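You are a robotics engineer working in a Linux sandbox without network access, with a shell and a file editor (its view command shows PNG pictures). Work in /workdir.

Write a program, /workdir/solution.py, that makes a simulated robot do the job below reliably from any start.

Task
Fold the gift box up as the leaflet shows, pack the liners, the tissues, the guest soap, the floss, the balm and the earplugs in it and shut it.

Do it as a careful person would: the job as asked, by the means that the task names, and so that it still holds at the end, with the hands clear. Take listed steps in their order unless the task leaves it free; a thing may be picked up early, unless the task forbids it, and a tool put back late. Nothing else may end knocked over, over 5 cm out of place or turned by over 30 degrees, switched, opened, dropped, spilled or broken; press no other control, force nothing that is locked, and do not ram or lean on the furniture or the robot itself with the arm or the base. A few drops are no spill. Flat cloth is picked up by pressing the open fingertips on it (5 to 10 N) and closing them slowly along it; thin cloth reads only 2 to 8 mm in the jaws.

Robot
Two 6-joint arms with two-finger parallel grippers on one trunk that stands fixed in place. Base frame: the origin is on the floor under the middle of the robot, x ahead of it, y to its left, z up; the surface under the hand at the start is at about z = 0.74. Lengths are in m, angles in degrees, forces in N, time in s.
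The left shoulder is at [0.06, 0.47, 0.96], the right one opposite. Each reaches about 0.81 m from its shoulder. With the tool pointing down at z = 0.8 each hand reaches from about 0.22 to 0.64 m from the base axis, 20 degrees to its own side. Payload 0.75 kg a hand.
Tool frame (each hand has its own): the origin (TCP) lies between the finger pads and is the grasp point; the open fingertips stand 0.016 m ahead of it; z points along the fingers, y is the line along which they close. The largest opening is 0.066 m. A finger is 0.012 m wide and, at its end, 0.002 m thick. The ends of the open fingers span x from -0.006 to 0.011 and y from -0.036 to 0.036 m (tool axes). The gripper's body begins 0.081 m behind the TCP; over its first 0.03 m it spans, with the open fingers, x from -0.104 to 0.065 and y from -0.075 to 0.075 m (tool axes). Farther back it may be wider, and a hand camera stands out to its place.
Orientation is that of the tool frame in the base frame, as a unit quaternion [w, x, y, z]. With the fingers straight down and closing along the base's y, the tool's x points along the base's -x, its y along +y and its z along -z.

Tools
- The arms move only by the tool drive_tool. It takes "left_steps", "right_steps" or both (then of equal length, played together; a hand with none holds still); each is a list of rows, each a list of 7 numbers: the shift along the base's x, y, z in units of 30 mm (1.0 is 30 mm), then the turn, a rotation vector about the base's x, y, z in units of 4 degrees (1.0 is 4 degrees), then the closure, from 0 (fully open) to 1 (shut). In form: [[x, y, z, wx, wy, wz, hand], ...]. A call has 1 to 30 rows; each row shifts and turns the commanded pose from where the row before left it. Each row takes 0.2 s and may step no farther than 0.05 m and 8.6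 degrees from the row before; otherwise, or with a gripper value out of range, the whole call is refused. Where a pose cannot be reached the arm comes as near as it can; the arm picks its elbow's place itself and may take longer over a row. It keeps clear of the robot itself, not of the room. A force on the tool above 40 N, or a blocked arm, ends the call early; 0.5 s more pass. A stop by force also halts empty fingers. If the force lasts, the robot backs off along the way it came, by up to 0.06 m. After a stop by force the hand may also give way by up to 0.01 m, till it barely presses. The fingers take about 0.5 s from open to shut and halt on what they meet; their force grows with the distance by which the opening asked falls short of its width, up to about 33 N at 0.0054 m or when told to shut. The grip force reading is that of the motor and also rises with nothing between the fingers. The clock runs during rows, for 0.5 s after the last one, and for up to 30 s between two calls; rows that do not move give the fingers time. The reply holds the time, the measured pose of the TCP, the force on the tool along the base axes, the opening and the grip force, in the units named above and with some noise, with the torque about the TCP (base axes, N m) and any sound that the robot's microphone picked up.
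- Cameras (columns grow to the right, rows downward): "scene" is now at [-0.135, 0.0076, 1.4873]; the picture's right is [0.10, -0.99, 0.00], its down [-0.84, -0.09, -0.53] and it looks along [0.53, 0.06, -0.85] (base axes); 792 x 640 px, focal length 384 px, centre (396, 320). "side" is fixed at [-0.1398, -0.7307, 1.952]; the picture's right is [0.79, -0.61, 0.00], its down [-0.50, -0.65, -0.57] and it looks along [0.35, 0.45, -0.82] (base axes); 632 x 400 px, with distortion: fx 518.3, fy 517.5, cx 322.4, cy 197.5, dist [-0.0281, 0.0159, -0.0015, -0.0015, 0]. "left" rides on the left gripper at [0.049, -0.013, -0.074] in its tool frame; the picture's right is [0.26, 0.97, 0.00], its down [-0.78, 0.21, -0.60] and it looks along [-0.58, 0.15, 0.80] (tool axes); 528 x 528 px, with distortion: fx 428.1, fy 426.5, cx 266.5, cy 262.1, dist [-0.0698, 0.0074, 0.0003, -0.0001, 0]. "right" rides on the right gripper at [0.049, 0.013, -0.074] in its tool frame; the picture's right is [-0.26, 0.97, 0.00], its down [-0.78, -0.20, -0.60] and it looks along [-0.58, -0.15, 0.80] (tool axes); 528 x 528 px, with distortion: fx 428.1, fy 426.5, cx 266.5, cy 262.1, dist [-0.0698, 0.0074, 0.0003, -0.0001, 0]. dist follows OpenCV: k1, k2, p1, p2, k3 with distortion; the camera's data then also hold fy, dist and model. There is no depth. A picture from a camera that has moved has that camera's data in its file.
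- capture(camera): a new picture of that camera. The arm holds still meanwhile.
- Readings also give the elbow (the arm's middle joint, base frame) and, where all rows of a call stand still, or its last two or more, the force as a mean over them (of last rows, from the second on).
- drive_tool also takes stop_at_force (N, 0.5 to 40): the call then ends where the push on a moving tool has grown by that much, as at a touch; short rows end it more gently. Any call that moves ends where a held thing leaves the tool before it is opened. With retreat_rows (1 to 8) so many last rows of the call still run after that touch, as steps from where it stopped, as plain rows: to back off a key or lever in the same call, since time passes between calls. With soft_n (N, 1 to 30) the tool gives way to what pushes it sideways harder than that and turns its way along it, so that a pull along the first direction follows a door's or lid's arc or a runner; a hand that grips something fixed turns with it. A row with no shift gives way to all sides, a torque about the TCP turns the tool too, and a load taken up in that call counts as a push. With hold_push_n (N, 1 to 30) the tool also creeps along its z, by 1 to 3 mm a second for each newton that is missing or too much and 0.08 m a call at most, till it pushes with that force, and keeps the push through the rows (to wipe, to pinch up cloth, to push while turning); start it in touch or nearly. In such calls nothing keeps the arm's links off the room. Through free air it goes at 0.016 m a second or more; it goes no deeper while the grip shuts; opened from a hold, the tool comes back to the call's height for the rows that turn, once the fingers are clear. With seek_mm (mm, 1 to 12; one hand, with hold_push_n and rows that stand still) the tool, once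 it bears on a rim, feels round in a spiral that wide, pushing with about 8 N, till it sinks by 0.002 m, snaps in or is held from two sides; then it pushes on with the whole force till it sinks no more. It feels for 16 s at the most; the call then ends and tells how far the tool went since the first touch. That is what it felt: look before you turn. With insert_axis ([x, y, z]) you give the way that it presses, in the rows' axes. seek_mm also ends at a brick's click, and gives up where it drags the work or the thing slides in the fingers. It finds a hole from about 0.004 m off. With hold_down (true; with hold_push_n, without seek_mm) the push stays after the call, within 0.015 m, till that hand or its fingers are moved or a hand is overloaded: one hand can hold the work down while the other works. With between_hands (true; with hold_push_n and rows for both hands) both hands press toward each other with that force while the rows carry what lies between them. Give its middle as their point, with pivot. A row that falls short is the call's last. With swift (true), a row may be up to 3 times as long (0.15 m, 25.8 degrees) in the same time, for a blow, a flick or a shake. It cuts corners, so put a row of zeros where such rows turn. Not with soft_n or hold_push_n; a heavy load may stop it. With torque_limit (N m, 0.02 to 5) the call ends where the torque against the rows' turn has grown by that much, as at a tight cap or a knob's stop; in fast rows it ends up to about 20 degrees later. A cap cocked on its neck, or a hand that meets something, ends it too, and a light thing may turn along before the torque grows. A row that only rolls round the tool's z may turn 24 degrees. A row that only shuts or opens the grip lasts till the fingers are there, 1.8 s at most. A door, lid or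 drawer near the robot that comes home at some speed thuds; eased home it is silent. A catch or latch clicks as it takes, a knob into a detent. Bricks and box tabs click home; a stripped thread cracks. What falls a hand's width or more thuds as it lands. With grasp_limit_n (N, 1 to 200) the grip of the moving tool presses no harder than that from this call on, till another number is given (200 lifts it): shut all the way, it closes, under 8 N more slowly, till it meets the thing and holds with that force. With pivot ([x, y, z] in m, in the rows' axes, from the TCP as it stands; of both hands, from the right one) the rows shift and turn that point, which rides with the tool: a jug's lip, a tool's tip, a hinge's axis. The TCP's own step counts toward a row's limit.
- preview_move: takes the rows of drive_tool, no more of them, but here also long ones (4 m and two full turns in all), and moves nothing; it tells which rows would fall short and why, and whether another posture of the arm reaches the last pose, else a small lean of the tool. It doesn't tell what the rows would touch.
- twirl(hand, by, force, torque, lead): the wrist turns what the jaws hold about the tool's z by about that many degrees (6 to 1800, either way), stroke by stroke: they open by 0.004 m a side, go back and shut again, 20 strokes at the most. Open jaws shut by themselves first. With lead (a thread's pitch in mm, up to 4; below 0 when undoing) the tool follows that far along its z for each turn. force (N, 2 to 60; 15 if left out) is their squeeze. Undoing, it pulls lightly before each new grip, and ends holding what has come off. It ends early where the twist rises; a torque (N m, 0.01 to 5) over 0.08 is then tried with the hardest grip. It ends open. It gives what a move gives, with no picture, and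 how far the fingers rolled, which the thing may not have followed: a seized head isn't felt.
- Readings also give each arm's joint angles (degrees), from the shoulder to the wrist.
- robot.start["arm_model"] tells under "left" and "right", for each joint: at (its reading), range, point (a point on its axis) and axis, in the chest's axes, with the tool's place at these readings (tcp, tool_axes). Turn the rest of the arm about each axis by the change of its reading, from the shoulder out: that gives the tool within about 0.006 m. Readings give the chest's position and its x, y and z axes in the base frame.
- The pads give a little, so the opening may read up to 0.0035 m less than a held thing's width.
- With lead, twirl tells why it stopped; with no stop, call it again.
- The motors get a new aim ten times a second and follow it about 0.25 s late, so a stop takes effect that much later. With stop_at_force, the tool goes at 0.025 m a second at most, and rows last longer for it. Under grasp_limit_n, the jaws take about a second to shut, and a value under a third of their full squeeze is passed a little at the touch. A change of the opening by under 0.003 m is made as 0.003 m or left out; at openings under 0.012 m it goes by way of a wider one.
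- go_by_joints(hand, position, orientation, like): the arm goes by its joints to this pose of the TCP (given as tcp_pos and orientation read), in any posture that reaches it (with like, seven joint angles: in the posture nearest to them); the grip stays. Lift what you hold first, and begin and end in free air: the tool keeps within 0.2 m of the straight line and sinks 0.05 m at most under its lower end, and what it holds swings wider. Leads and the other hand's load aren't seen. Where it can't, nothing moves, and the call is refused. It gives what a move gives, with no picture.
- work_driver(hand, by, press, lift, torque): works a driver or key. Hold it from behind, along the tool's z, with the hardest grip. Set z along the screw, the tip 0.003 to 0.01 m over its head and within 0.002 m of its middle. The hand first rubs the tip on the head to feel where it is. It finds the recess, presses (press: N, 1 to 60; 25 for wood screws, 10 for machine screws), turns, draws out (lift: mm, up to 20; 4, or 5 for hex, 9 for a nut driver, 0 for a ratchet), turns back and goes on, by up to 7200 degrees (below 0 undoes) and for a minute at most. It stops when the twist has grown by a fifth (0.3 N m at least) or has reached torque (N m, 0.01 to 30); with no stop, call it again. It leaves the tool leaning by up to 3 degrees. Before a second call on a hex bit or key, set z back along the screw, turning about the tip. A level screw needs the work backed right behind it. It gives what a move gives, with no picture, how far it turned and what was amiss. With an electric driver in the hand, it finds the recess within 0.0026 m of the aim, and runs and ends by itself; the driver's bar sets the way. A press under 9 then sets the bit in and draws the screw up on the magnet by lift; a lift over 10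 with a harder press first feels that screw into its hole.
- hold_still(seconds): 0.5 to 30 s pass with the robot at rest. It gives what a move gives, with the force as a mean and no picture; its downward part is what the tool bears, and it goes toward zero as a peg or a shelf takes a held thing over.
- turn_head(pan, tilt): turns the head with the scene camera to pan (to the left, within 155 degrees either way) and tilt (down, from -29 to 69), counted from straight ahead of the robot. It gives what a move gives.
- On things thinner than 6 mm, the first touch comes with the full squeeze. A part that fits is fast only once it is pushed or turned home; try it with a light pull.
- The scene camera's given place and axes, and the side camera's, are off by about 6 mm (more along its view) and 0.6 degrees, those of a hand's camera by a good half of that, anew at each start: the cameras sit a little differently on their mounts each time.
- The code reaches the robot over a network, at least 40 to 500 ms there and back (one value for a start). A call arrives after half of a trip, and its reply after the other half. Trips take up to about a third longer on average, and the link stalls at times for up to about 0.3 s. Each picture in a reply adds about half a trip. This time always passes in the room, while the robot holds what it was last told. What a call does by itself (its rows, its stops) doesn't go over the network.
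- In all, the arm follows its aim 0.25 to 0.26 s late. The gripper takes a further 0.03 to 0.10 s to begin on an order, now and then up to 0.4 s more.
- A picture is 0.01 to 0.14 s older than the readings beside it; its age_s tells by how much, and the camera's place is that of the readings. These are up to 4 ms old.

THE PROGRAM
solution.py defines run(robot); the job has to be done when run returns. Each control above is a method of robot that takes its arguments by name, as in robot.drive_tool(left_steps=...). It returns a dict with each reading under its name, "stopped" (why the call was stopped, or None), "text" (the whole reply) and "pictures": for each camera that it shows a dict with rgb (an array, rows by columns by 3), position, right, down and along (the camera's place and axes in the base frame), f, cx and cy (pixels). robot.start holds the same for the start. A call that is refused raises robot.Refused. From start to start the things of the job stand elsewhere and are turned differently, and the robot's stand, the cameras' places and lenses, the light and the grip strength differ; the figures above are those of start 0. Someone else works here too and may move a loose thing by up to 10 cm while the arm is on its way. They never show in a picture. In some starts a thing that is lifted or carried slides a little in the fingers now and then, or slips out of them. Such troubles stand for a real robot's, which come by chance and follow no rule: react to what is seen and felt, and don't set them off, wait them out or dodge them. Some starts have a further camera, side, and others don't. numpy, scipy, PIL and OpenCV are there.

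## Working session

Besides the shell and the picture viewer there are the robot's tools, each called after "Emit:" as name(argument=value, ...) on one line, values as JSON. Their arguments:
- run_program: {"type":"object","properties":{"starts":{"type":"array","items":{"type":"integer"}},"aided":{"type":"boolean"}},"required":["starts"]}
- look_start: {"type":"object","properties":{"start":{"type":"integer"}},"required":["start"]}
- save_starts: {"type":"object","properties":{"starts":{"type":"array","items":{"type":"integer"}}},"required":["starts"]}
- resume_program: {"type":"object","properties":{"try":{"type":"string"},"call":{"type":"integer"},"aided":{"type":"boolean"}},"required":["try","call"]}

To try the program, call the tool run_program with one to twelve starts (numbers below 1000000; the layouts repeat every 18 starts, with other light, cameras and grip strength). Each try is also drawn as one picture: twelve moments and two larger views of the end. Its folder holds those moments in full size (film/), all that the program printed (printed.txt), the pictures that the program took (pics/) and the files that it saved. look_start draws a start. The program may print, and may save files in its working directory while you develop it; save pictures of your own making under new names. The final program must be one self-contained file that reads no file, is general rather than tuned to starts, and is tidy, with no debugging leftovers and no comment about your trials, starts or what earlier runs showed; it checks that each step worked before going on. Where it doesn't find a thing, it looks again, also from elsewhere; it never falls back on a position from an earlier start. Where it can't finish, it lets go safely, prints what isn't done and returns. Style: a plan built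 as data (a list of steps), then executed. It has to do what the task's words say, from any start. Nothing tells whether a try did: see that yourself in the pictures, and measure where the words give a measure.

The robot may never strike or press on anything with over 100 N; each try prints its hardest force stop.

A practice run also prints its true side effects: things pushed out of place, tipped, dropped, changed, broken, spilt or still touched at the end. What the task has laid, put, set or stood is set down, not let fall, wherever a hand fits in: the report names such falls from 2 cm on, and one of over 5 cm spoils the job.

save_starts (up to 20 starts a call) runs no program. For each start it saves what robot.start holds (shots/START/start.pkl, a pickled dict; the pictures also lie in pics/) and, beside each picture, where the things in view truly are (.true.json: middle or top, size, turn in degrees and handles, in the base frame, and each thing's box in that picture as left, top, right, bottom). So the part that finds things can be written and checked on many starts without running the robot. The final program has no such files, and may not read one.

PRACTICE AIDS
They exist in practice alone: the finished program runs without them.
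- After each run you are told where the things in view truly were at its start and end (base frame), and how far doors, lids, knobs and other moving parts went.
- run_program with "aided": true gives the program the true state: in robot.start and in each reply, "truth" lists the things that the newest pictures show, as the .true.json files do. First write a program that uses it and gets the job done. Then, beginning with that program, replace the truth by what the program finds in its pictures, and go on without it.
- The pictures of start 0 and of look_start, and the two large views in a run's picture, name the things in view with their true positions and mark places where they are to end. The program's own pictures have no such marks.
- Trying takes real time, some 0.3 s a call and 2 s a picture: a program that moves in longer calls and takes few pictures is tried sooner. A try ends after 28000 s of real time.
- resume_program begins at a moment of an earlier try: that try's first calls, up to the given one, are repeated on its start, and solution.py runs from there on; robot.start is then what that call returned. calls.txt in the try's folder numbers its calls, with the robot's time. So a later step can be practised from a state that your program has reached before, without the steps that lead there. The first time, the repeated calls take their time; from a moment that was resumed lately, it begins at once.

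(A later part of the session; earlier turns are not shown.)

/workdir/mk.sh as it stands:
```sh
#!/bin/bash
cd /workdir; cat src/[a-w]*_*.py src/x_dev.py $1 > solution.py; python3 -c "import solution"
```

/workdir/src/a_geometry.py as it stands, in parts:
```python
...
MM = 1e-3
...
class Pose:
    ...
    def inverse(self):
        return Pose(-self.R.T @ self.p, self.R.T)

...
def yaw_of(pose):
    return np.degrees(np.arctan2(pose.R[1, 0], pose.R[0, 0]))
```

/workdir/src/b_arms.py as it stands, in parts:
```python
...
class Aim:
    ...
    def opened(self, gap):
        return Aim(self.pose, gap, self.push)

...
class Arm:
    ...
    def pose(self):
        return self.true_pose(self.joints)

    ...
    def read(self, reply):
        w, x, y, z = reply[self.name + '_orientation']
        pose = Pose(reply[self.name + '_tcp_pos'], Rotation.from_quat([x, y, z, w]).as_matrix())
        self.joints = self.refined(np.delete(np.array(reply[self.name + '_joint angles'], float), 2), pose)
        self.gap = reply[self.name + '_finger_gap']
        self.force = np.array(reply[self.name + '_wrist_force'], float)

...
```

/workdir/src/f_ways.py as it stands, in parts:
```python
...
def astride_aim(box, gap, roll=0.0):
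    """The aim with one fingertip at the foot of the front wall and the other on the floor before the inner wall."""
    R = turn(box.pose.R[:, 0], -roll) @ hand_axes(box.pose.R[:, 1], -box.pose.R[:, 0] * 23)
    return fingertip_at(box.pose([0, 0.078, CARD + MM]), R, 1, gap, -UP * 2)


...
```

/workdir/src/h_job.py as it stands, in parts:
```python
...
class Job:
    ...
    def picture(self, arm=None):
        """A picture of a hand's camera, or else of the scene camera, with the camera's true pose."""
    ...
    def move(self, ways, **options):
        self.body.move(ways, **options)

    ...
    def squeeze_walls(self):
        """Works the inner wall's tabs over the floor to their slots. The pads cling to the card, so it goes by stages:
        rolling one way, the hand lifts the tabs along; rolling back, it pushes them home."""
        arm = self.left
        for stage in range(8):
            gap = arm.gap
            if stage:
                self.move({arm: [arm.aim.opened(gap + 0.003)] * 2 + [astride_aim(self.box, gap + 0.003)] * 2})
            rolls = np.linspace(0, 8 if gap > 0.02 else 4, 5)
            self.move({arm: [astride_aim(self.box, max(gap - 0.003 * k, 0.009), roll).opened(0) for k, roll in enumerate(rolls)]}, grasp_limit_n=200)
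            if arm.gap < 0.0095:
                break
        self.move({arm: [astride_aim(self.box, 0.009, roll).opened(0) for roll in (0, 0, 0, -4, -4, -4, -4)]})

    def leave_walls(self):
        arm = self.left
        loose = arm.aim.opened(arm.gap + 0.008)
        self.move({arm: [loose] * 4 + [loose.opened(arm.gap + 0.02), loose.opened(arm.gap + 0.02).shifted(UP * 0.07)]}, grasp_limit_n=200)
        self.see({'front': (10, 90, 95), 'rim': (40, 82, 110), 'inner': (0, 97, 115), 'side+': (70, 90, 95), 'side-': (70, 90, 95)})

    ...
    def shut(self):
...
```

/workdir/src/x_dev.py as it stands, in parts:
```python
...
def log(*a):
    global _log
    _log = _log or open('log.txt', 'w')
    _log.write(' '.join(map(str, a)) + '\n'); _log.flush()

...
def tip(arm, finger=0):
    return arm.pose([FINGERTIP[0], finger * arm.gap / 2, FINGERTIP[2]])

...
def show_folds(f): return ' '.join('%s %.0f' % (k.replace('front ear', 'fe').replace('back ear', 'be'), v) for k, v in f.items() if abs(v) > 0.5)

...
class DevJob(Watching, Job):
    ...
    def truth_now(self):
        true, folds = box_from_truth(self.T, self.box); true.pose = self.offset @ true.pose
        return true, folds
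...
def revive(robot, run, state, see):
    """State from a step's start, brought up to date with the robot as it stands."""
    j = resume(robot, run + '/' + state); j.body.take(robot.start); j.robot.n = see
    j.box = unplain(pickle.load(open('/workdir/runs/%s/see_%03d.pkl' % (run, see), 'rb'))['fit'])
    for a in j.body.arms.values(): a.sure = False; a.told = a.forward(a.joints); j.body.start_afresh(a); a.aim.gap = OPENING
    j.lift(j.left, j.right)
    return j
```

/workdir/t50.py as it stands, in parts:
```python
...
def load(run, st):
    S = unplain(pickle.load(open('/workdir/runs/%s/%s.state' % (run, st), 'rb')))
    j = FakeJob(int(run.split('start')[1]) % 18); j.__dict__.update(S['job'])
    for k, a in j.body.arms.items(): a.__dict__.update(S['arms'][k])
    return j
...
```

```bash
cd /workdir && python3 - <<'E'
s=open('src/h_job.py').read()
old=s[s.index("        for stage in range(8):\n            gap = arm.gap"):s.index("    def leave_walls(self):")]
new='''        for stage in range(9):
            gap = arm.gap
            rolls = np.linspace(0 if gap > 0.0095 else 4, 8 if gap > 0.02 else 4, 5)
            if stage:
                self.move({arm: [arm.aim.opened(gap + 0.003)] * 2 + [astride_aim(self.box, gap + 0.003, rolls[0])] * 2})
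            if self.body.clicks >= 2:
                return
            self.move({arm: [astride_aim(self.box, max(gap - 0.003 * k, 0.009), roll).opened(0) for k, roll in enumerate(rolls)]}, grasp_limit_n=200)
            if arm.gap < 0.0095:
                self.move({arm: [astride_aim(self.box, 0.009, roll).opened(0) for roll in (0, 0, 0, -4, -4, -4, -4)]})

'''
s=s.replace(old,new)
open('src/h_job.py','w').write(s)
E
sed -n 1,400p src/dd_fit.py
```

```text
# ------------------------------------------------ seeing the half-folded box

NAMES = list(PANELS)
Outline = namedtuple('Outline', 'panel parent point along outward')
Fit = namedtuple('Fit', 'box share support')


def make_outline(pitch=7 * MM):
    """Points along all cut edges (their parent is -1) and creases of the blank."""
    contours = {name: (panel[3][:, :2] / MM).astype(np.float32) for name, panel in PANELS.items()}
    loops = [(name, panel[3]) for name, panel in PANELS.items()] + [('floor', np.c_[slot, np.full(4, CARD / 2)][::-1]) for slot in SLOTS]
    rows = []
    for number, (name, loop) in enumerate(loops):
        sense = np.sign(cv2.contourArea((loop[:, :2] / MM).astype(np.float32), True)) * (1 if number < len(PANELS) else -1)
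        for a, b in zip(loop, np.roll(loop, -1, 0)):
            outward, count = sense * np.cross(unit(b - a), UP), round(np.linalg.norm(b - a) / pitch)
            for k in range(count):
                point = a + (b - a) * (k + 0.5) / count
                beside = [other for other in NAMES if other != name and number < len(PANELS)
                          and cv2.pointPolygonTest(contours[other], tuple((point / MM + 0.4 * outward)[:2]), False) > 0]
                if not beside or PANELS[name][0] in beside:
                    rows.append((NAMES.index(name), NAMES.index(beside[0]) if beside else -1, point, unit(b - a), outward))
    return Outline(*map(np.array, zip(*rows)))


def panel_bounds():
    """Each panel's convex hull as eight half planes."""
    bounds = np.zeros((len(PANELS), 8, 3))
    for k, panel in enumerate(PANELS.values()):
        planes = ConvexHull(panel[3][:, :2]).equations
        bounds[k] = planes[np.arange(8) % len(planes)]
    return bounds


def lineage(name):
    return [name] + lineage(PANELS[name][0]) if name else []


OUTLINE, BOUNDS = make_outline(), panel_bounds()
MOVES = np.array([[joint in lineage(name) for name in NAMES] for joint in NAMES])   # which panels each crease moves


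class Edges:
    """The edges of a box at which a picture should show the card's colour ending."""

    def __init__(self, box, picture, panels=None):
        frames = list(box.frames().values())
        R, p = np.array([frame.R for frame in frames]), np.array([frame.p for frame in frames])
        chosen = np.ones(len(NAMES), bool) if panels is None else panels
        panel, parent, *flat = (field[chosen[OUTLINE.panel]] for field in OUTLINE)
        points, along, outward = (np.einsum('nij,nj->ni', R[panel], vector) for vector in flat)
        points += p[panel]
        ray, normal, cut = unit(points - picture.pose.p), R[panel, :, 2], parent < 0
        side = np.cross(along, ray)
        length, side = np.linalg.norm(side, axis=1), unit(side)
        width = np.sum(side * outward, 1)
        side *= np.sign(width)[:, None]
        beyond = np.sum(side * np.einsum('nij,nj->ni', R[parent], flat[2]), 1)
        points += np.where(cut[:, None], -np.sign(np.sum(normal * ray, 1))[:, None] * normal, 1.2 * side) * CARD / 2
        pixels = picture.project(points)
        good = np.where(cut, np.abs(width) > 0.14, beyond < -0.02) & (length > 0.3) & picture.shows(pixels, 5)
        good &= (sample(picture.blind, pixels, 0) == 0) & ((panel > 0) | (box.folds['front'] < 60) | (np.abs(flat[0][:, 1] - 0.0705) > 0.004))
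        good &= points[:, 0] + ray[:, 0] * (DECK_TOP - points[:, 2]) / ray[:, 2] > DECK_FRONT + 5 * MM
        good[good] = ~self.hidden(R, p, picture.pose.p, points[good], panel[good], parent[good])
        self.picture, self.panel, self.points, self.pixels, self.weight = picture, panel[good], points[good], pixels[good], length[good]
        tangent = unit(picture.project(self.points + along[good] * MM) - self.pixels)[:, ::-1] * [-1, 1]
        self.across = tangent * np.sign(np.sum(tangent * (picture.project(self.points + side[good] * MM) - self.pixels), 1))[:, None]

    @staticmethod
    def hidden(R, p, eye, points, panel, parent):
        """Which edges lie behind other panels, or are creases that lie before them."""
        eyes = np.einsum('kji,kj->ki', R, eye - p)[:, None]
        rays = (points - eye) @ R
        share = (CARD / 2 - eyes[..., 2]) / (rays[..., 2] + 1e-12)
        hits = eyes[..., :2] + share[..., None] * rays[..., :2]
        inside = (hits @ BOUNDS[..., :2].transpose(0, 2, 1) + BOUNDS[:, None, :, 2]).max(2) < 1.5 * MM
        others = (np.arange(len(R))[:, None] != panel) & (np.arange(len(R))[:, None] != parent)
        before = (1 - share) * np.linalg.norm(rays, axis=2) > 2.5 * MM
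        return np.any(inside & others & (share > 0) & (before | (parent >= 0)), 0)

    def support(self):
        """How well each edge shows, from 1 down to below 0."""
        offsets = np.arange(-3, 3.1) * (1.0 if self.picture.arm else 0.7)
        values = sample(self.picture.red, self.pixels[:, None] + self.across[:, None] * offsets[None, :, None])
        fall = np.clip((values[:, :-2] - values[:, 2:]) / 9, 0, 1) * [0.6, 0.9, 1.0, 0.9, 0.6]
        return self.weight * (fall.max(1, initial=0) - 0.4 - 0.5 * (values[:, :3].max(1, initial=0) < 9))


def panel_scores(box, pictures, panels=None):
    views = [Edges(box, picture, panels) for picture in pictures]
    return sum(np.bincount(view.panel, view.support(), len(NAMES)) for view in views)


def search_place(box, pictures, panels, reach, swing):
    """The box moved to where the card's colour best fills its outline."""
    for cell, notch in ((reach / 8, swing / 5), (reach / 32, swing / 15)):
        steps = np.arange(-8, 9) * cell
        shifts = np.stack(np.meshgrid(steps, steps, 0), -1).reshape(-1, 1, 3)
        yaws = np.arange(-5, 6) * notch
        scores = np.zeros((len(yaws), len(shifts))) - 0.1 * np.linalg.norm(shifts[:, 0], axis=1) / 0.01
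        for picture in pictures:
            edges = Edges(box, picture, panels)
            scale = np.linalg.norm(box.pose.p - picture.pose.p) / picture.focal[0]
            soft = gaussian_filter(np.where(picture.blind, 0.5, picture.red > 9), 0.6 * cell / scale)
            points, across = edges.points[::3], edges.across[::3] * max(0.8 * cell, 4 * MM) / scale
            for i, yaw in enumerate(yaws):
                pixels = picture.project(about(box.pose.p, UP, yaw)(points) + shifts)
                scores[i] += np.sum((sample(soft, pixels - across, 0) - sample(soft, pixels + across, 0)) * picture.shows(pixels), 1)
        i, k = np.unravel_index(scores.argmax(), scores.shape)
        box = Box(about(box.pose.p, UP, yaws[i]).shifted(shifts[k, 0]) @ box.pose, box.folds)
    return box


def refine_box(box, pictures, reaches, spreads, panels=None):
    """Fits the box's place, its creases within their spreads, and a slight turn of each camera to the edges."""
    count = 3 + len(NAMES)
    first = np.r_[box.pose.p[:2] / MM, yaw_of(box.pose), list(box.folds.values()), np.zeros(2 * len(pictures))]
    spread = np.r_[30, 30, 10, spreads, np.repeat([0.25 if picture.arm else 0.12 for picture in pictures], 2)]
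    state = first.copy()
    for reach in reaches:
        frames = box.frames()
        origins = np.array([box.pose.p] + [frames[name](PANELS[name][1]) for name in NAMES[1:]])
        axes = np.radians([UP] + [frames[name].R @ PANELS[name][2] for name in NAMES[1:]])
        normal, pull = np.diag(spread ** -2.0), (first - state) / spread ** 2
        for k, picture in enumerate(pictures):
            own = slice(count + 2 * k, count + 2 * k + 2)
            picture.pose = picture.believed @ Pose(R=from_vector([*state[own], 0]))
            edges, pixels = Edges(box, picture, panels), reach * (1.0 if picture.arm else 0.5)
            found, peak = find_steps(picture.red, edges.pixels, edges.across, max(pixels, 1.5), picture.blind)
            miss = np.sum((found - edges.pixels) * edges.across, 1)
            slope = np.stack([np.sum((picture.project(edges.points + step) - edges.pixels) * edges.across, 1) for step in np.eye(3) * MM], 1) / MM
            turns = np.einsum('nkj,nj->nk', np.cross(axes, edges.points[:, None] - origins), slope) * MOVES.T[edges.panel]
            J = np.zeros((len(miss), len(state)))
            J[:, :2], J[:, 2], J[:, 4:count] = slope[:, :2] * MM, turns[:, 0], turns[:, 1:]
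            J[:, own] = -np.radians(np.cross(edges.points - picture.pose.p, slope) @ picture.pose.R[:, :2])
            weight = 0.2 * edges.weight * np.clip(peak / 5 - 0.4, 0, 1) / (1 + (miss / max(0.7, pixels / 2.5)) ** 2)
            normal, pull = normal + J.T @ (J * weight[:, None]), pull + J.T @ (weight * miss)
        state += np.linalg.solve(normal, pull)
        box = Box(on_table(state[0] * MM, state[1] * MM, state[2]), dict(zip(NAMES, state[3:count])))
    return box


def scan_folds(box, pictures, ranges):
    """Tries each uncertain crease all through its range, from the floor outward, and keeps the likeliest shapes."""
    shapes, waiting = [box], np.array([name in ranges for name in NAMES])
    for k in np.flatnonzero(waiting):
        name, waiting[k] = NAMES[k], False
        loose = MOVES[waiting].any(0)
        crease, frames = Crease(box, name), box.frames()
        radius = max(np.linalg.norm(np.cross(frames[other](PANELS[other][3]) - crease.origin, crease.axis), axis=1).max()
                     for other, moved in zip(NAMES, MOVES[k]) if moved)
        low, likely, high = ranges[name]
        angles = span(low, high, np.degrees(3 * MM / radius))

        def merit(shape, panels=None):
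            scores = panel_scores(shape, pictures, panels)
            return np.where(loose, np.maximum(scores, 0), scores).sum() - 0.06 * abs(shape.folds[name] - likely)

        peaks = []
        for shape in shapes:
            merits = np.array([merit(shape.changed({name: angle}), MOVES[k]) for angle in angles])
            tops = np.flatnonzero(merits >= maximum_filter1d(merits, 3))
            peaks += [shape.changed({name: angles[i]}) for i in tops[np.argsort(-merits[tops])[:3]]]
        merits = np.array([merit(shape) for shape in peaks])
        margin = 40 if (MOVES[k] & loose).any() else 3
        shapes = [peaks[i] for i in np.argsort(-merits)[:4] if merits[i] > merits.max() - margin]
    return shapes[0]


def covered(box, picture):
    """The share of the card's colour on the table, this side of the leaflet, that the box accounts for."""
    masks = np.zeros((2, picture.height, picture.width), np.uint8)
    around = [[x, box.pose.p[1] + y, TABLE] for x, y in ((0.2, -0.35), (0.54, -0.35), (0.54, 0.1), (0.2, 0.1))]
    cv2.fillPoly(masks[0], [picture.project(around).astype(np.int32)], 1)
    for name, frame in box.frames().items():
        cv2.fillPoly(masks[1], [picture.project(frame(PANELS[name][3])).astype(np.int32)], 1)
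    card = picture.card_masks()[0] & (masks[0] > 0)
    return cv2.dilate(masks[1], np.ones((7, 7), np.uint8))[card].sum() / (card.sum() + 1)


def fit_box(box, pictures, ranges, reach=0.04, swing=10):
    """The box as the pictures show it, of which the scene camera's is the first, with how well they bear it out."""
    for picture in pictures:
        picture.pose = picture.believed
    box = box.changed({name: likely for name, (_, likely, _) in ranges.items()})
    doubtful = MOVES[[name in ranges and np.ptp(ranges[name]) > 30 for name in NAMES]].any(0)
    known = ~doubtful if np.sum(~doubtful[OUTLINE.panel]) > 150 else None
    spreads = np.array([6.0 if name in ranges else 0.4 for name in NAMES])
    box = search_place(box, pictures, known, reach, swing)
    box = refine_box(box, pictures, (8, 6, 4, 3), spreads / 2, known)
    box = scan_folds(box, pictures, ranges)
    box = refine_box(box, pictures, (4, 3, 3, 2, 2), spreads)
    support = np.concatenate([Edges(box, picture).support() for picture in pictures])
    whole = covered(box, pictures[0])
    return Fit(box, whole * np.sum(support > 0) / max(len(support), 40 * len(pictures)), whole * support.sum())


def make_out(box, pictures, expected, fast):
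    """Fits the box as it is expected to be or, failing that, as it was, or anywhere and anyhow. Some creases are fast."""
    folds = {name: angle for name, angle in box.folds.items() if name not in ('floor', *fast)}
    ranges = {name: (angle - 12, angle, angle + 12) for name, angle in folds.items() if abs(angle) > 3} | expected
    unchanged = ranges | {name: (min(low, box.folds[name]), box.folds[name], high) for name, (low, _, high) in expected.items()}
    anyhow = {name: (-20 if 'ear' in name or name == 'flap' else 0, angle, 125) for name, angle in folds.items()}
    fits = []
    for guess, enough in (((ranges,), 0.88), ((unchanged,), 0.84), ((ranges, 0.17, 35), 0.8), ((anyhow, 0.17, 35), 0)):
        fits.append(fit_box(box, pictures, *guess))
        best = max(fits, key=lambda fit: fit.support)
        if best.share > enough:
            break
    return best
```

```bash
cd /workdir && grep -A60 "^== 22" runs/105_start41/log.txt | cut -c1-220; sed -n 380,420p runs/105_start41/calls.txt | cut -c1-150
```

```text
== 22 shut the lid (#379)
  see #383 t1101 q0.85 320,-108,0 
    e3
    e5
    e4
    e4
    e4
    e4
    e10
  see #399 t1147 q0.88 321,-93,0  back 40 lid 30 flap 64 wing+ 95 be- 91 wing- 90
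    e5
    e3
    e7
    e15
shut the lid: the lid catches on the walls
  see #415 t1191 q0.79 13s 326,-54,0  back 53 lid 44 flap 78 be- 96
    e4
    e2
    e4
    e5
    e15
shut the lid: the lid catches on the walls
  see #432 t1251 q0.84 11s 333,62,-4  be+ 94
 GAVE UP
380 1100.8 s drive_tool
381 1101.0 s capture
382 1101.3 s capture
383 1101.5 s capture
384 1109.4 s drive_tool
385 1114.0 s drive_tool
386 1119.1 s drive_tool
387 1122.8 s drive_tool
388 1127.1 s drive_tool
389 1129.0 s drive_tool
390 1130.3 s drive_tool
391 1131.9 s drive_tool
392 1133.6 s drive_tool
393 1136.9 s drive_tool
394 1138.6 s drive_tool
395 1145.3 s drive_tool
396 1146.7 s drive_tool
397 1147.0 s capture
398 1147.3 s capture
399 1147.6 s capture
400 1156.7 s drive_tool
401 1157.6 s drive_tool
402 1162.3 s drive_tool
403 1165.2 s drive_tool
404 1169.4 s drive_tool
405 1174.0 s drive_tool
406 1175.8 s drive_tool
407 1177.1 s drive_tool
408 1179.4 s drive_tool
409 1181.7 s drive_tool
410 1183.0 s drive_tool
411 1184.2 s drive_tool
412 1190.6 s drive_tool
413 1190.7 s capture
414 1191.0 s capture
415 1191.3 s capture
416 1211.5 s drive_tool
417 1213.2 s drive_tool
418 1217.9 s drive_tool
419 1223.3 s drive_tool
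420 1227.8 s drive_tool
```

```bash
cd /workdir && cat > probe2.py <<'E'
SHUT = ('back', 'lid', 'flap', 'wing+', 'wing-')
class ShutProbe(Probe):
    fine = True
    def b(self, tag):
        self.T = {}; self.picture(); b, f = self.truth_now(); arm = self.right; I = lambda v: np.round(v).astype(int)
        tips = [I(b.pose.inverse()(tip(arm, s)) / MM) for s in (-1, 1)]
        log('  ~%s #%d e%s F%s g%.0f/%.0f' % (tag, self.robot.n, I((arm.pose.p - arm.aim.pose.p) / MM), I(arm.force), arm.gap / MM, arm.aim.gap / MM), 'box', I((b.pose.p - self.box.pose.p)[:2] / MM), round(yaw_of(b.pose) - yaw_of(self.box.pose)),
            show_folds({n: f[n] for n in SHUT if n in f}), 'tips', *tips)
    def move(self, ways, **o):
        where = self.where()
        if not where.endswith('shut'): return DevJob.move(self, ways, **o)
        n = max(map(len, ways.values())); k = self.pace if self.right in ways else n
        if n == 7 and self.right in ways: k = 1
        for a in range(0, n, k):
            DevJob.move(self, {arm: way[a:a + k] or way[-1:] for arm, way in ways.items()}, **o); self.b('%s%d/%d' % ('r' if self.right in ways else 'l', min(a + k, n), n))
    pace = 7
E
cat probe.py probe2.py > exp.py; cat >> exp.py <<'E'
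def run(robot):
    j = revive(robot, '105_start41', 's22', 383); j.__class__ = ShutProbe; j.goods = {}
    j.b('start'); log({n: round(v) for n, v in j.box.folds.items()})
    try: j.shut()
    except Trouble as t: log(t)
    j.b('end')
E
./mk.sh exp.py; python3 - <<'E'
import pickle
S=pickle.load(open('/workdir/runs/105_start41/s22.state','rb')); print(S['n'], S['job'].keys(), S['job']['box'])
E
```

```text
379 dict_keys(['box', 'tray', 'scene_error', 'goods', 'locked', 'offset', 'greys', 'packed']) ('Box', ('Pose', array([ 0.31978269, -0.1066571 ,  0.74      ]), array([[ 0.99980236, -0.01988061,  0.        ],
       [ 0.01988061,  0.99980236,  0.        ],
       [ 0.        ,  0.        ,  1.        ]])), {'floor': np.float64(0.0), 'front': np.float64(90.16708152661606), 'rim': np.float64(81.46780463911658), 'inner': np.float64(98.55616254628195), 'back': np.float64(22.079870597038894), 'lid': np.float64(1.3744876426661166), 'flap': np.float64(72.83279220451128), 'side+': np.float64(90.79056752294125), 'front ear+': np.float64(89.58455780733252), 'back ear+': np.float64(90.96678100482302), 'wing+': np.float64(93.19730052224884), 'side-': np.float64(90.00116035017106), 'front ear-': np.float64(89.59947745049935), 'back ear-': np.float64(94.49033929338854), 'wing-': np.float64(93.40485949422767)})
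```

Emit:
resume_program(try="105_start41", call=383, aided=true)

```text
start 41: the program ran to its end; ended at 1169 s after 48 calls; force stops 0; side effects: none; picture: runs/111_start41/film.png
truly, at the start (base frame, m): gift box middle [0.36, -0.082, 0.741], turned -143.0 degrees; liners middle [0.464, 0.232, 0.757], turned 167.0 degrees; gift box inside top [0.361, -0.083, 0.743], turned -143.0 degrees; tissues middle [0.404, 0.325, 0.757], turned 171.0 degrees; guest soap middle [0.48, 0.308, 0.754], turned 163.0 degrees; floss middle [0.311, 0.266, 0.752], turned 72.0 degrees; balm middle [0.387, 0.249, 0.753], turned 87.0 degrees; earplugs middle [0.328, 0.342, 0.756], turned 169.0 degrees; gift box front wall middle [0.299, 0.0, 0.741], turned to -0.0 degrees (shut 90.0, open 0.0); gift box wall top middle [0.282, 0.023, 0.741], turned to -0.0 degrees (shut 90.0, open 0.0); gift box inner wall middle [0.266, 0.045, 0.741], turned to -0.0 degrees (shut 90.0, open 0.0); gift box left side middle [0.462, -0.006, 0.741], turned to 0.0 degrees (shut 90.0, open 0.0); gift box left front ear middle [0.4, 0.076, 0.741], turned to -0.0 degrees (shut 90.0, open 0.0); gift box back wall middle [0.421, -0.163, 0.741], turned to -0.0 degrees (shut 90.0, open 0.0); gift box right side middle [0.259, -0.157, 0.741], turned to 0.0 degrees (shut 90.0, open 0.0); gift box right front ear middle [0.198, -0.075, 0.741], turned to -0.0 degrees (shut 90.0, open 0.0)
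truly, at the end (base frame, m): gift box middle [0.322, -0.095, 0.741], turned 179.0 degrees; liners middle [0.373, -0.115, 0.756], turned -92.0 degrees; gift box inside top [0.322, -0.097, 0.743], turned 179.0 degrees; tissues middle [0.321, -0.11, 0.756], turned -88.0 degrees; guest soap middle [0.266, -0.112, 0.753], turned -91.0 degrees; floss middle [0.323, -0.054, 0.751], turned -1.0 degrees; balm middle [0.265, -0.054, 0.752], turned -148.0 degrees; earplugs middle [0.374, -0.059, 0.755], turned 90.0 degrees; gift box wall top middle [0.323, -0.022, 0.792], turned to 84.0 degrees (shut 90.0, open 0.0); gift box right front ear middle [0.25, -0.021, 0.767], turned to 89.6 degrees (shut 90.0, open 0.0); gift box front wall middle [0.323, -0.019, 0.767], turned to 89.5 degrees (shut 90.0, open 0.0); gift box inner wall middle [0.323, -0.026, 0.768], turned to 95.2 degrees (shut 90.0, open 0.0); gift box lid flap middle [0.323, -0.03, 0.768], turned to 86.3 degrees (shut 90.0, open 0.0); gift box lid middle [0.322, -0.102, 0.79], turned to 93.5 degrees (shut 90.0, open 0.0); gift box right lid wing middle [0.226, -0.099, 0.771], turned to 91.7 degrees (shut 90.0, open 0.0); gift box right side middle [0.22, -0.094, 0.767], turned to 89.4 degrees (shut 90.0, open 0.0)
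truly, parts that move: gift box front wall turns from 90 (shut) to 0 (open) degrees: -0 at the start, -1.2 to 89.9 on the way, 89.5 at the end; gift box wall top turns from 90 (shut) to 0 (open) degrees: -0 at the start, -0.3 to 115.1 on the way, 84 at the end; gift box inner wall turns from 90 (shut) to 0 (open) degrees: -0 at the start, -0 to 109.4 on the way, 95.2 at the end; gift box left side turns from 90 (shut) to 0 (open) degrees: 0 at the start, 0 to 160.5 on the way, 90 at the end; gift box left front ear turns from 90 (shut) to 0 (open) degrees: -0 at the start, -71.4 to 106.1 on the way, 89.6 at the end; gift box back wall turns from 90 (shut) to 0 (open) degrees: -0 at the start, -1.6 to 90.5 on the way, 90.5 at the end; gift box right side turns from 90 (shut) to 0 (open) degrees: 0 at the start, -0.1 to 149.9 on the way, 89.4 at the end; gift box right front ear turns from 90 (shut) to 0 (open) degrees: -0 at the start, -35.1 to 108.3 on the way, 89.6 at the end
```

```bash
cd /workdir; cat runs/111*/log.txt | cut -c1-220; ls runs/111*/pics | head -40
```

```text
  ~start #386 e[0 0 0] F[-6 -2 -5] g66/66 box [1 0] 0 lid -1 flap 75 wing+ 92 wing- 92 tips [  92 -275  243] [  39 -314  248]
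{'floor': 0, 'front': 90, 'rim': 81, 'inner': 99, 'back': 23, 'lid': 1, 'flap': 73, 'side+': 91, 'front ear+': 90, 'back ear+': 92, 'wing+': 93, 'side-': 90, 'front ear-': 90, 'back ear-': 95, 'wing-': 94}
  ~r7/17 #390 e[1 0 0] F[ 8 -4 -8] g66/66 box [ 1 -3] 0 flap 75 wing+ 92 tips [  -1 -202  102] [   0 -187  166]
  ~r14/17 #392 e[-1 -1  1] F[ 9 -1 -7] g66/66 box [ 1 -3] 0 lid 3 flap 75 wing+ 92 tips [  -2 -149  146] [  -2 -127  208]
  ~r17/17 #394 e[-1  1  0] F[ 8 -1 -6] g66/66 box [ 1 -3] 0 lid 4 flap 75 wing+ 92 tips [  -2 -120  156] [ -1 -94 217]
  ~r7/15 #396 e[0 1 3] F[-2 -2 -3] g37/37 box [ 1 -3] 0 lid 7 flap 104 wing+ 92 tips [  -1 -107  163] [ -1 -84 192]
  ~r14/15 #398 e[0 2 3] F[-4 -7  4] g25/25 box [ 1 -3] 0 lid 10 flap 133 wing- 92 tips [ -1 -72 165] [ -1 -50 177]
  ~r15/15 #400 e[0 3 2] F[-6 -7  2] g25/25 box [ 1 -3] 0 lid 10 flap 133 wing- 92 tips [ -1 -61 165] [ -1 -38 175]
  ~l6/6 #402 e[0 4 2] F[-5 -6  3] g25/25 box [ 1 -3] 0 back 89 lid 10 flap 133 wing+ 92 wing- 92 tips [ -1 -60 164] [  0 -36 174]
  ~r6/6 #404 e[1 0 1] F[ -4 -10   1] g26/25 box [ 1 -3] 0 back 90 lid 30 flap 131 wing+ 92 wing- 92 tips [  0 -20 152] [  0   6 153]
  ~r3/3 #406 e[0 0 2] F[ -4 -10   1] g26/25 box [ 1 -2] 0 lid 41 flap 131 wing+ 92 wing- 92 tips [ -1  -2 139] [ -1  24 136]
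  ~r5/5 #408 e[0 0 3] F[ -5 -14   2] g26/25 box [ 1 -3] 0 lid 60 flap 131 wing+ 92 wing- 92 tips [ -1  23 112] [  0  46 100]
  ~r5/5 #410 e[0 1 4] F[ -6 -19   4] g26/25 box [ 1 -3] 0 lid 79 flap 130 wing- 92 tips [-1 37 77] [ 0 55 58]
  ~r1/7 #412 e[-1  1  4] F[ 2  5 -2] g27/28 box [ 0 -3] 0 lid 80 flap 124 wing- 92 tips [ 0 39 75] [ 0 57 55]
  ~r2/7 #414 e[0 1 5] F[ 4 20  0] g35/35 box [0 1] 0 lid 83 flap 108 wing- 92 tips [ 0 34 76] [ 0 61 53]
  ~r3/7 #416 e[1 0 3] F[ 6 16 -2] g42/42 box [1 8] 0 lid 85 flap 100 wing- 92 tips [ 0 27 72] [ 0 64 53]
  ~r4/7 #418 e[0 0 0] F[ 4 12 -3] g51/51 box [ 1 16] 0 lid 87 flap 91 wing- 92 tips [-1 19 65] [-1 69 60]
  ~r5/7 #420 e[0 0 0] F[ 4 11 -4] g51/52 box [ 1 16] 0 lid 90 flap 90 wing- 92 tips [-2 20 60] [-2 71 65]
  ~r6/7 #422 e[0 0 1] F[ 4 11 -3] g54/53 box [ 1 16] 0 lid 93 flap 88 wing- 92 tips [-1 20 54] [-2 73 64]
  ~r7/7 #424 e[0 0 1] F[ 3 10 -3] g54/53 box [ 1 16] 0 lid 93 flap 87 wing- 92 tips [-1 20 55] [-2 72 64]
  see #430 t1162 q0.83 5s 319,-90,-0  back 86 lid 96 flap 76(86!) be+ 82 wing+ 92 be- 82 wing- 92
  ~end #431 e[-1 -1  0] F[-8 -1 -3] g66/66 box [ 2 -2] 0 lid 94 flap 86 wing- 92 tips [  98 -287  237] [  46 -327  240]
435_right.json
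435_right.png
438_scene.json
438_scene.png
442_scene.json
442_scene.png
444_scene.json
444_scene.png
446_scene.json
446_scene.png
448_scene.json
448_scene.png
450_scene.json
450_scene.png
452_scene.json
452_scene.png
454_scene.json
454_scene.png
456_scene.json
456_scene.png
458_scene.json
458_scene.png
460_scene.json
460_scene.png
462_scene.json
462_scene.png
464_scene.json
464_scene.png
466_scene.json
466_scene.png
468_scene.json
468_scene.png
470_scene.json
470_scene.png
472_scene.json
472_scene.png
474_scene.json
474_scene.png
476_scene.json
476_scene.png
```

```bash
cd /workdir && sed -i 's/        if n == 7 and self.right in ways: k = 1/        if n == 7 and self.right in ways and self.fine: k = 1/' probe2.py && cat probe.py probe2.py > exp.py; cat >> exp.py <<'E'
def run(robot):
    j = revive(robot, '105_start41', 's22', 383); j.__class__ = ShutProbe; j.goods = {}; j.fine = False; j.pace = 99
    try: j.shut()
    except Trouble as t: log(t)
    j.b('end')
E
./mk.sh exp.py
```

```text
(no output)
```

Emit:
resume_program(try="105_start41", call=383, aided=true)

```text
start 41: the program ran to its end; ended at 1153 s after 27 calls; force stops 0; side effects: none; picture: runs/112_start41/film.png
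truly, at the start (base frame, m): gift box middle [0.36, -0.082, 0.741], turned -143.0 degrees; liners middle [0.464, 0.232, 0.757], turned 167.0 degrees; gift box inside top [0.361, -0.083, 0.743], turned -143.0 degrees; tissues middle [0.404, 0.325, 0.757], turned 171.0 degrees; guest soap middle [0.48, 0.308, 0.754], turned 163.0 degrees; floss middle [0.311, 0.266, 0.752], turned 72.0 degrees; balm middle [0.387, 0.249, 0.753], turned 87.0 degrees; earplugs middle [0.328, 0.342, 0.756], turned 169.0 degrees; gift box front wall middle [0.299, 0.0, 0.741], turned to -0.0 degrees (shut 90.0, open 0.0); gift box wall top middle [0.282, 0.023, 0.741], turned to -0.0 degrees (shut 90.0, open 0.0); gift box inner wall middle [0.266, 0.045, 0.741], turned to -0.0 degrees (shut 90.0, open 0.0); gift box left side middle [0.462, -0.006, 0.741], turned to 0.0 degrees (shut 90.0, open 0.0); gift box left front ear middle [0.4, 0.076, 0.741], turned to -0.0 degrees (shut 90.0, open 0.0); gift box back wall middle [0.421, -0.163, 0.741], turned to -0.0 degrees (shut 90.0, open 0.0); gift box right side middle [0.259, -0.157, 0.741], turned to 0.0 degrees (shut 90.0, open 0.0); gift box right front ear middle [0.198, -0.075, 0.741], turned to -0.0 degrees (shut 90.0, open 0.0)
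truly, at the end (base frame, m): gift box middle [0.322, -0.097, 0.741], turned 180.0 degrees; liners middle [0.373, -0.115, 0.756], turned -91.0 degrees; gift box inside top [0.322, -0.098, 0.743], turned 180.0 degrees; tissues middle [0.321, -0.109, 0.756], turned -89.0 degrees; guest soap middle [0.266, -0.114, 0.753], turned -91.0 degrees; floss middle [0.322, -0.055, 0.751], turned -1.0 degrees; balm middle [0.265, -0.056, 0.752], turned -147.0 degrees; earplugs middle [0.373, -0.062, 0.755], turned 91.0 degrees; gift box wall top middle [0.322, -0.023, 0.792], turned to 83.9 degrees (shut 90.0, open 0.0); gift box lid flap middle [0.322, -0.031, 0.774], turned to 88.3 degrees (shut 90.0, open 0.0); gift box front wall middle [0.322, -0.02, 0.767], turned to 89.5 degrees (shut 90.0, open 0.0); gift box inner wall middle [0.322, -0.027, 0.768], turned to 95.3 degrees (shut 90.0, open 0.0); gift box lid middle [0.322, -0.104, 0.793], turned to 91.2 degrees (shut 90.0, open 0.0); gift box right lid wing middle [0.226, -0.1, 0.774], turned to 91.8 degrees (shut 90.0, open 0.0); gift box left front ear middle [0.394, -0.023, 0.767], turned to 89.6 degrees (shut 90.0, open 0.0); gift box right side middle [0.22, -0.096, 0.767], turned to 89.5 degrees (shut 90.0, open 0.0)
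truly, parts that move: gift box front wall turns from 90 (shut) to 0 (open) degrees: -0 at the start, -0 to 89.6 on the way, 89.5 at the end; gift box wall top turns from 90 (shut) to 0 (open) degrees: -0 at the start, -0 to 83.9 on the way, 83.9 at the end; gift box inner wall turns from 90 (shut) to 0 (open) degrees: -0 at the start, -0 to 97.3 on the way, 95.3 at the end; gift box left side turns from 90 (shut) to 0 (open) degrees: 0 at the start, 0 to 90 on the way, 90 at the end; gift box left front ear turns from 90 (shut) to 0 (open) degrees: -0 at the start, -0 to 89.6 on the way, 89.6 at the end; gift box back wall turns from 90 (shut) to 0 (open) degrees: -0 at the start, -0 to 90.5 on the way, 90.5 at the end; gift box right side turns from 90 (shut) to 0 (open) degrees: 0 at the start, 0 to 89.5 on the way, 89.5 at the end; gift box right front ear turns from 90 (shut) to 0 (open) degrees: -0 at the start, -0 to 89.6 on the way, 89.6 at the end
```

```bash
cd /workdir; cat runs/112*/log.txt | cut -c1-220; cat t46.py | head -30
```

```text
  ~r17/17 #389 e[-2  0 -1] F[ 5 -1 -6] g66/66 box [ 1 -3] 0 lid 4 flap 75 wing- 92 tips [  -4 -121  156] [ -3 -96 217]
  ~r15/15 #391 e[1 0 3] F[-6 -6  0] g25/25 box [ 1 -3] 0 lid 10 flap 133 wing+ 92 tips [  0 -64 165] [  0 -41 175]
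  ~l6/6 #393 e[1 2 3] F[-5 -5  0] g25/25 box [ 1 -3] 0 back 89 lid 10 flap 132 wing+ 92 wing- 92 tips [  0 -62 165] [  0 -39 175]
  ~r6/6 #395 e[1 1 1] F[ -4 -10   0] g26/25 box [ 1 -4] 0 back 90 lid 30 flap 131 wing+ 92 wing- 92 tips [  1 -19 152] [  1   7 153]
  ~r3/3 #397 e[1 1 1] F[ -5 -12   1] g26/25 box [ 1 -3] 0 lid 42 flap 130 wing+ 92 wing- 92 tips [  1  -1 139] [  1  25 135]
  ~r5/5 #399 e[1 0 3] F[ -4 -14   2] g26/25 box [ 1 -3] 0 lid 60 flap 130 wing+ 92 wing- 92 tips [  0  24 112] [  0  47 100]
  ~r5/5 #401 e[0 0 3] F[ -5 -20   4] g26/25 box [ 0 -5] 0 lid 79 flap 129 wing- 92 tips [ 0 38 76] [ 0 55 57]
  ~r7/7 #403 e[ 0 -1  0] F[ 4 10 -2] g54/53 box [ 1 15] 0 lid 92 flap 89 wing- 92 tips [ 0 20 54] [ 0 74 63]
  see #409 t1150 q0.91 319,-91,0  back 87 lid 91 flap 84(88!) side+ 100 wing+ 92 be- 83 wing- 92
  ~end #410 e[-1  0  0] F[-8 -1 -2] g66/66 box [ 2 -2] 0 lid 91 flap 88 wing- 92 tips [  95 -285  237] [  42 -325  240]
exec(open('pv.py').read())
# t46.py size cols  run/see ...   (cam letters s l r after a colon)
size=float(sys.argv[1]); cols=int(sys.argv[2]); ims=[]
for a in sys.argv[3:]:
    a,cams=(a+':slr').split(':')[:2]
    for f in sorted(glob.glob('runs/'+a+'.pkl')):
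        D=load(f); b=D.get('fit') or D['true']
        for c in cams:
            for p in D['pics']:
                if (p.arm.name[0] if p.arm else 's')==c.lower(): ims.append(crop(p,b.pose([0,.03,.02]),size,1600//cols,lines=wire(b) if c.isupper() else (),text=f[5:-4]))
sheet(ims,cols)
```

```bash
cd /workdir && python3 t46.py .42 3 105_start41/see_383:slr 105_start41/see_399:slr 105_start41/see_415:slr; ls runs/105_start41/film; python3 - <<'E'
import pickle
for n in (383,399,415,432):
    D=pickle.load(open('/workdir/runs/105_start41/see_%d.pkl'%n,'rb'))
    print(n,{k[9:] or k:(v.get('now'),) if 'now' in v else [round(c,3) for c in v['centre']] for k,v in D['T'].items() if k.startswith('gift') or k in('floss','balm','earplugs')})
E
```

```text
00_0s.png
01_76s.png
02_166s.png
03_302s.png
04_496s.png
05_636s.png
06_784s.png
07_857s.png
08_1003s.png
09_1073s.png
10_1147s.png
11_1252s.pngTraceback (most recent call last):
  File "<stdin>", line 4, in <module>
KeyError: 'centre'
```

View /workdir/v/a.png

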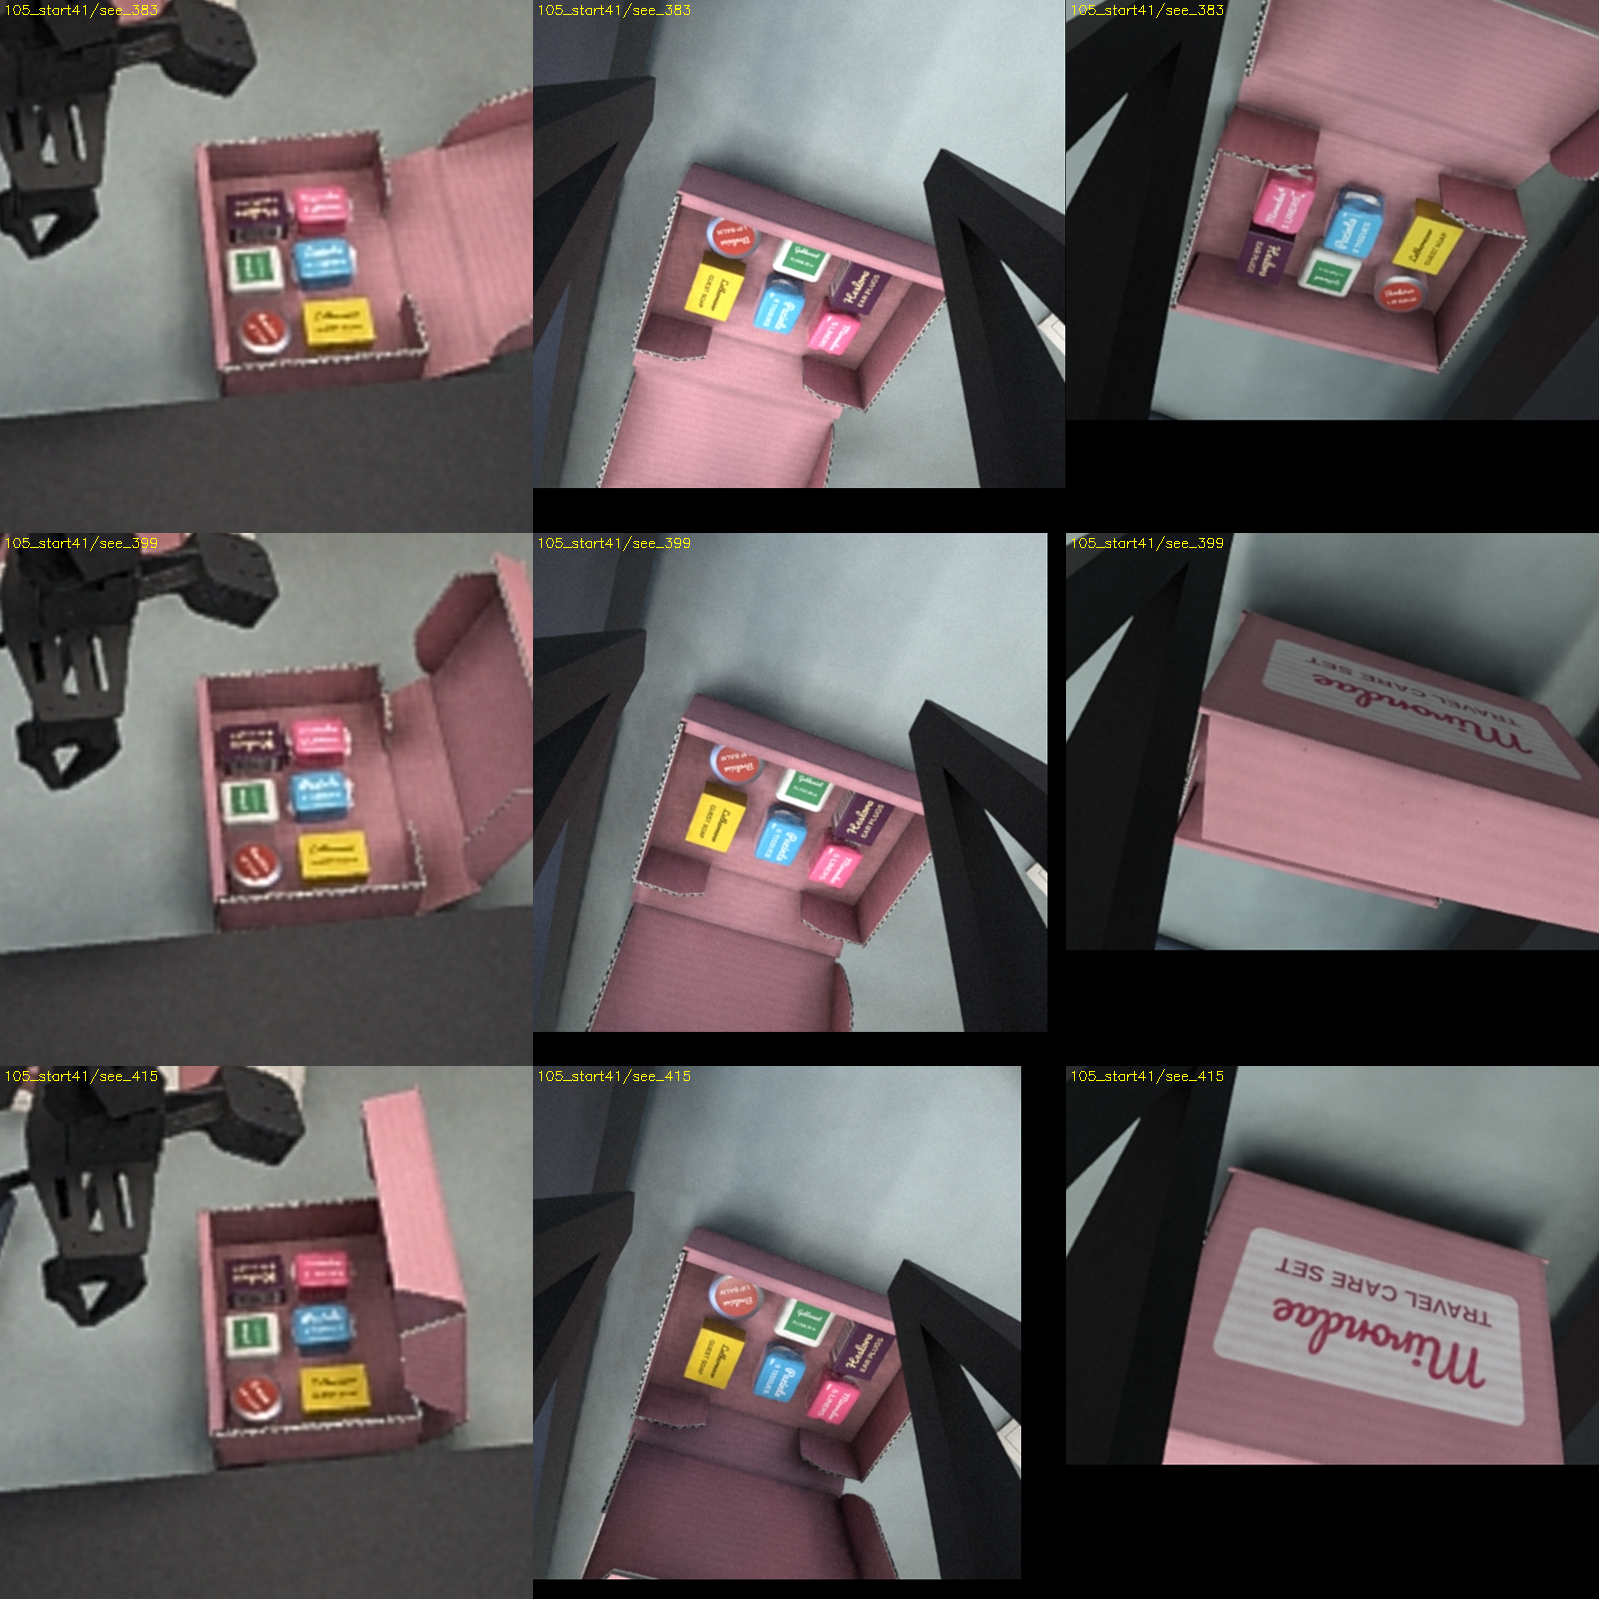

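```bash
cd /workdir && python3 - <<'E'
import pickle
for n in (383,399,415,432):
    D=pickle.load(open('/workdir/runs/105_start41/see_%d.pkl'%n,'rb'))
    print(n,{k[9:] or k:v.get('now', v.get('centre')) for k,v in D['T'].items() if k.startswith('gift')})
E
python3 t46.py .55 3 105_start41/see_432:slr; grep -A14 "^== 22" runs/10[0-3]_start3[15]/log.txt runs/0[89]*_start3[15]/log.txt | cut -c1-200
```

```text
383 {'gift box': [0.322, -0.111, 0.741], 'inside': None, 'lid flap': 74.8, 'left lid wing': 91.7, 'wall top': 82.9, 'right front ear': 89.6, 'front wall': 89.5, 'lid': -1.4, 'inner wall': 96.2, 'left front ear': 89.6}
399 {'gift box': [0.324, -0.096, 0.741], 'inside': None, 'lid flap': 67.1, 'wall top': 83.4, 'right front ear': 89.6, 'front wall': 89.5, 'inner wall': 95.7, 'left lid wing': 91.5, 'lid': 33.6, 'left front ear': 89.6}
415 {'gift box': [0.328, -0.057, 0.741], 'inside': None, 'wall top': 84.4, 'right front ear': 89.6, 'front wall': 89.4, 'inner wall': 94.8, 'lid flap': 76.9, 'right side': 88.9, 'right lid wing': 91.8, 'left front ear': 89.6}
432 {'gift box': [0.336, 0.059, 0.741], 'inside': None, 'lid flap': 76.7, 'right lid wing': 91.1, 'wall top': 85.3, 'right front ear': 89.6, 'lid': 47.1, 'right side': 89.1, 'inner wall': 93.9, 'front wall': 89.4}
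runs/096_start31/log.txt:== 22 shut the lid (#410)
runs/096_start31/log.txt-  see #414 t1185 q0.88 331,-114,-0  rim 81(95!) inner 98(84!)
runs/096_start31/log.txt-  see #429 t1229 q0.84 4s 330,-101,-0  rim 81(93!) inner 98(86!) back 90 lid 89 flap 72(87!) be+ 81 wing+ 92 be- 83 wing- 86
runs/096_start31/log.txt-END #429grep: runs/10[0-3]_start3[15]/log.txt: No such file or directory
```

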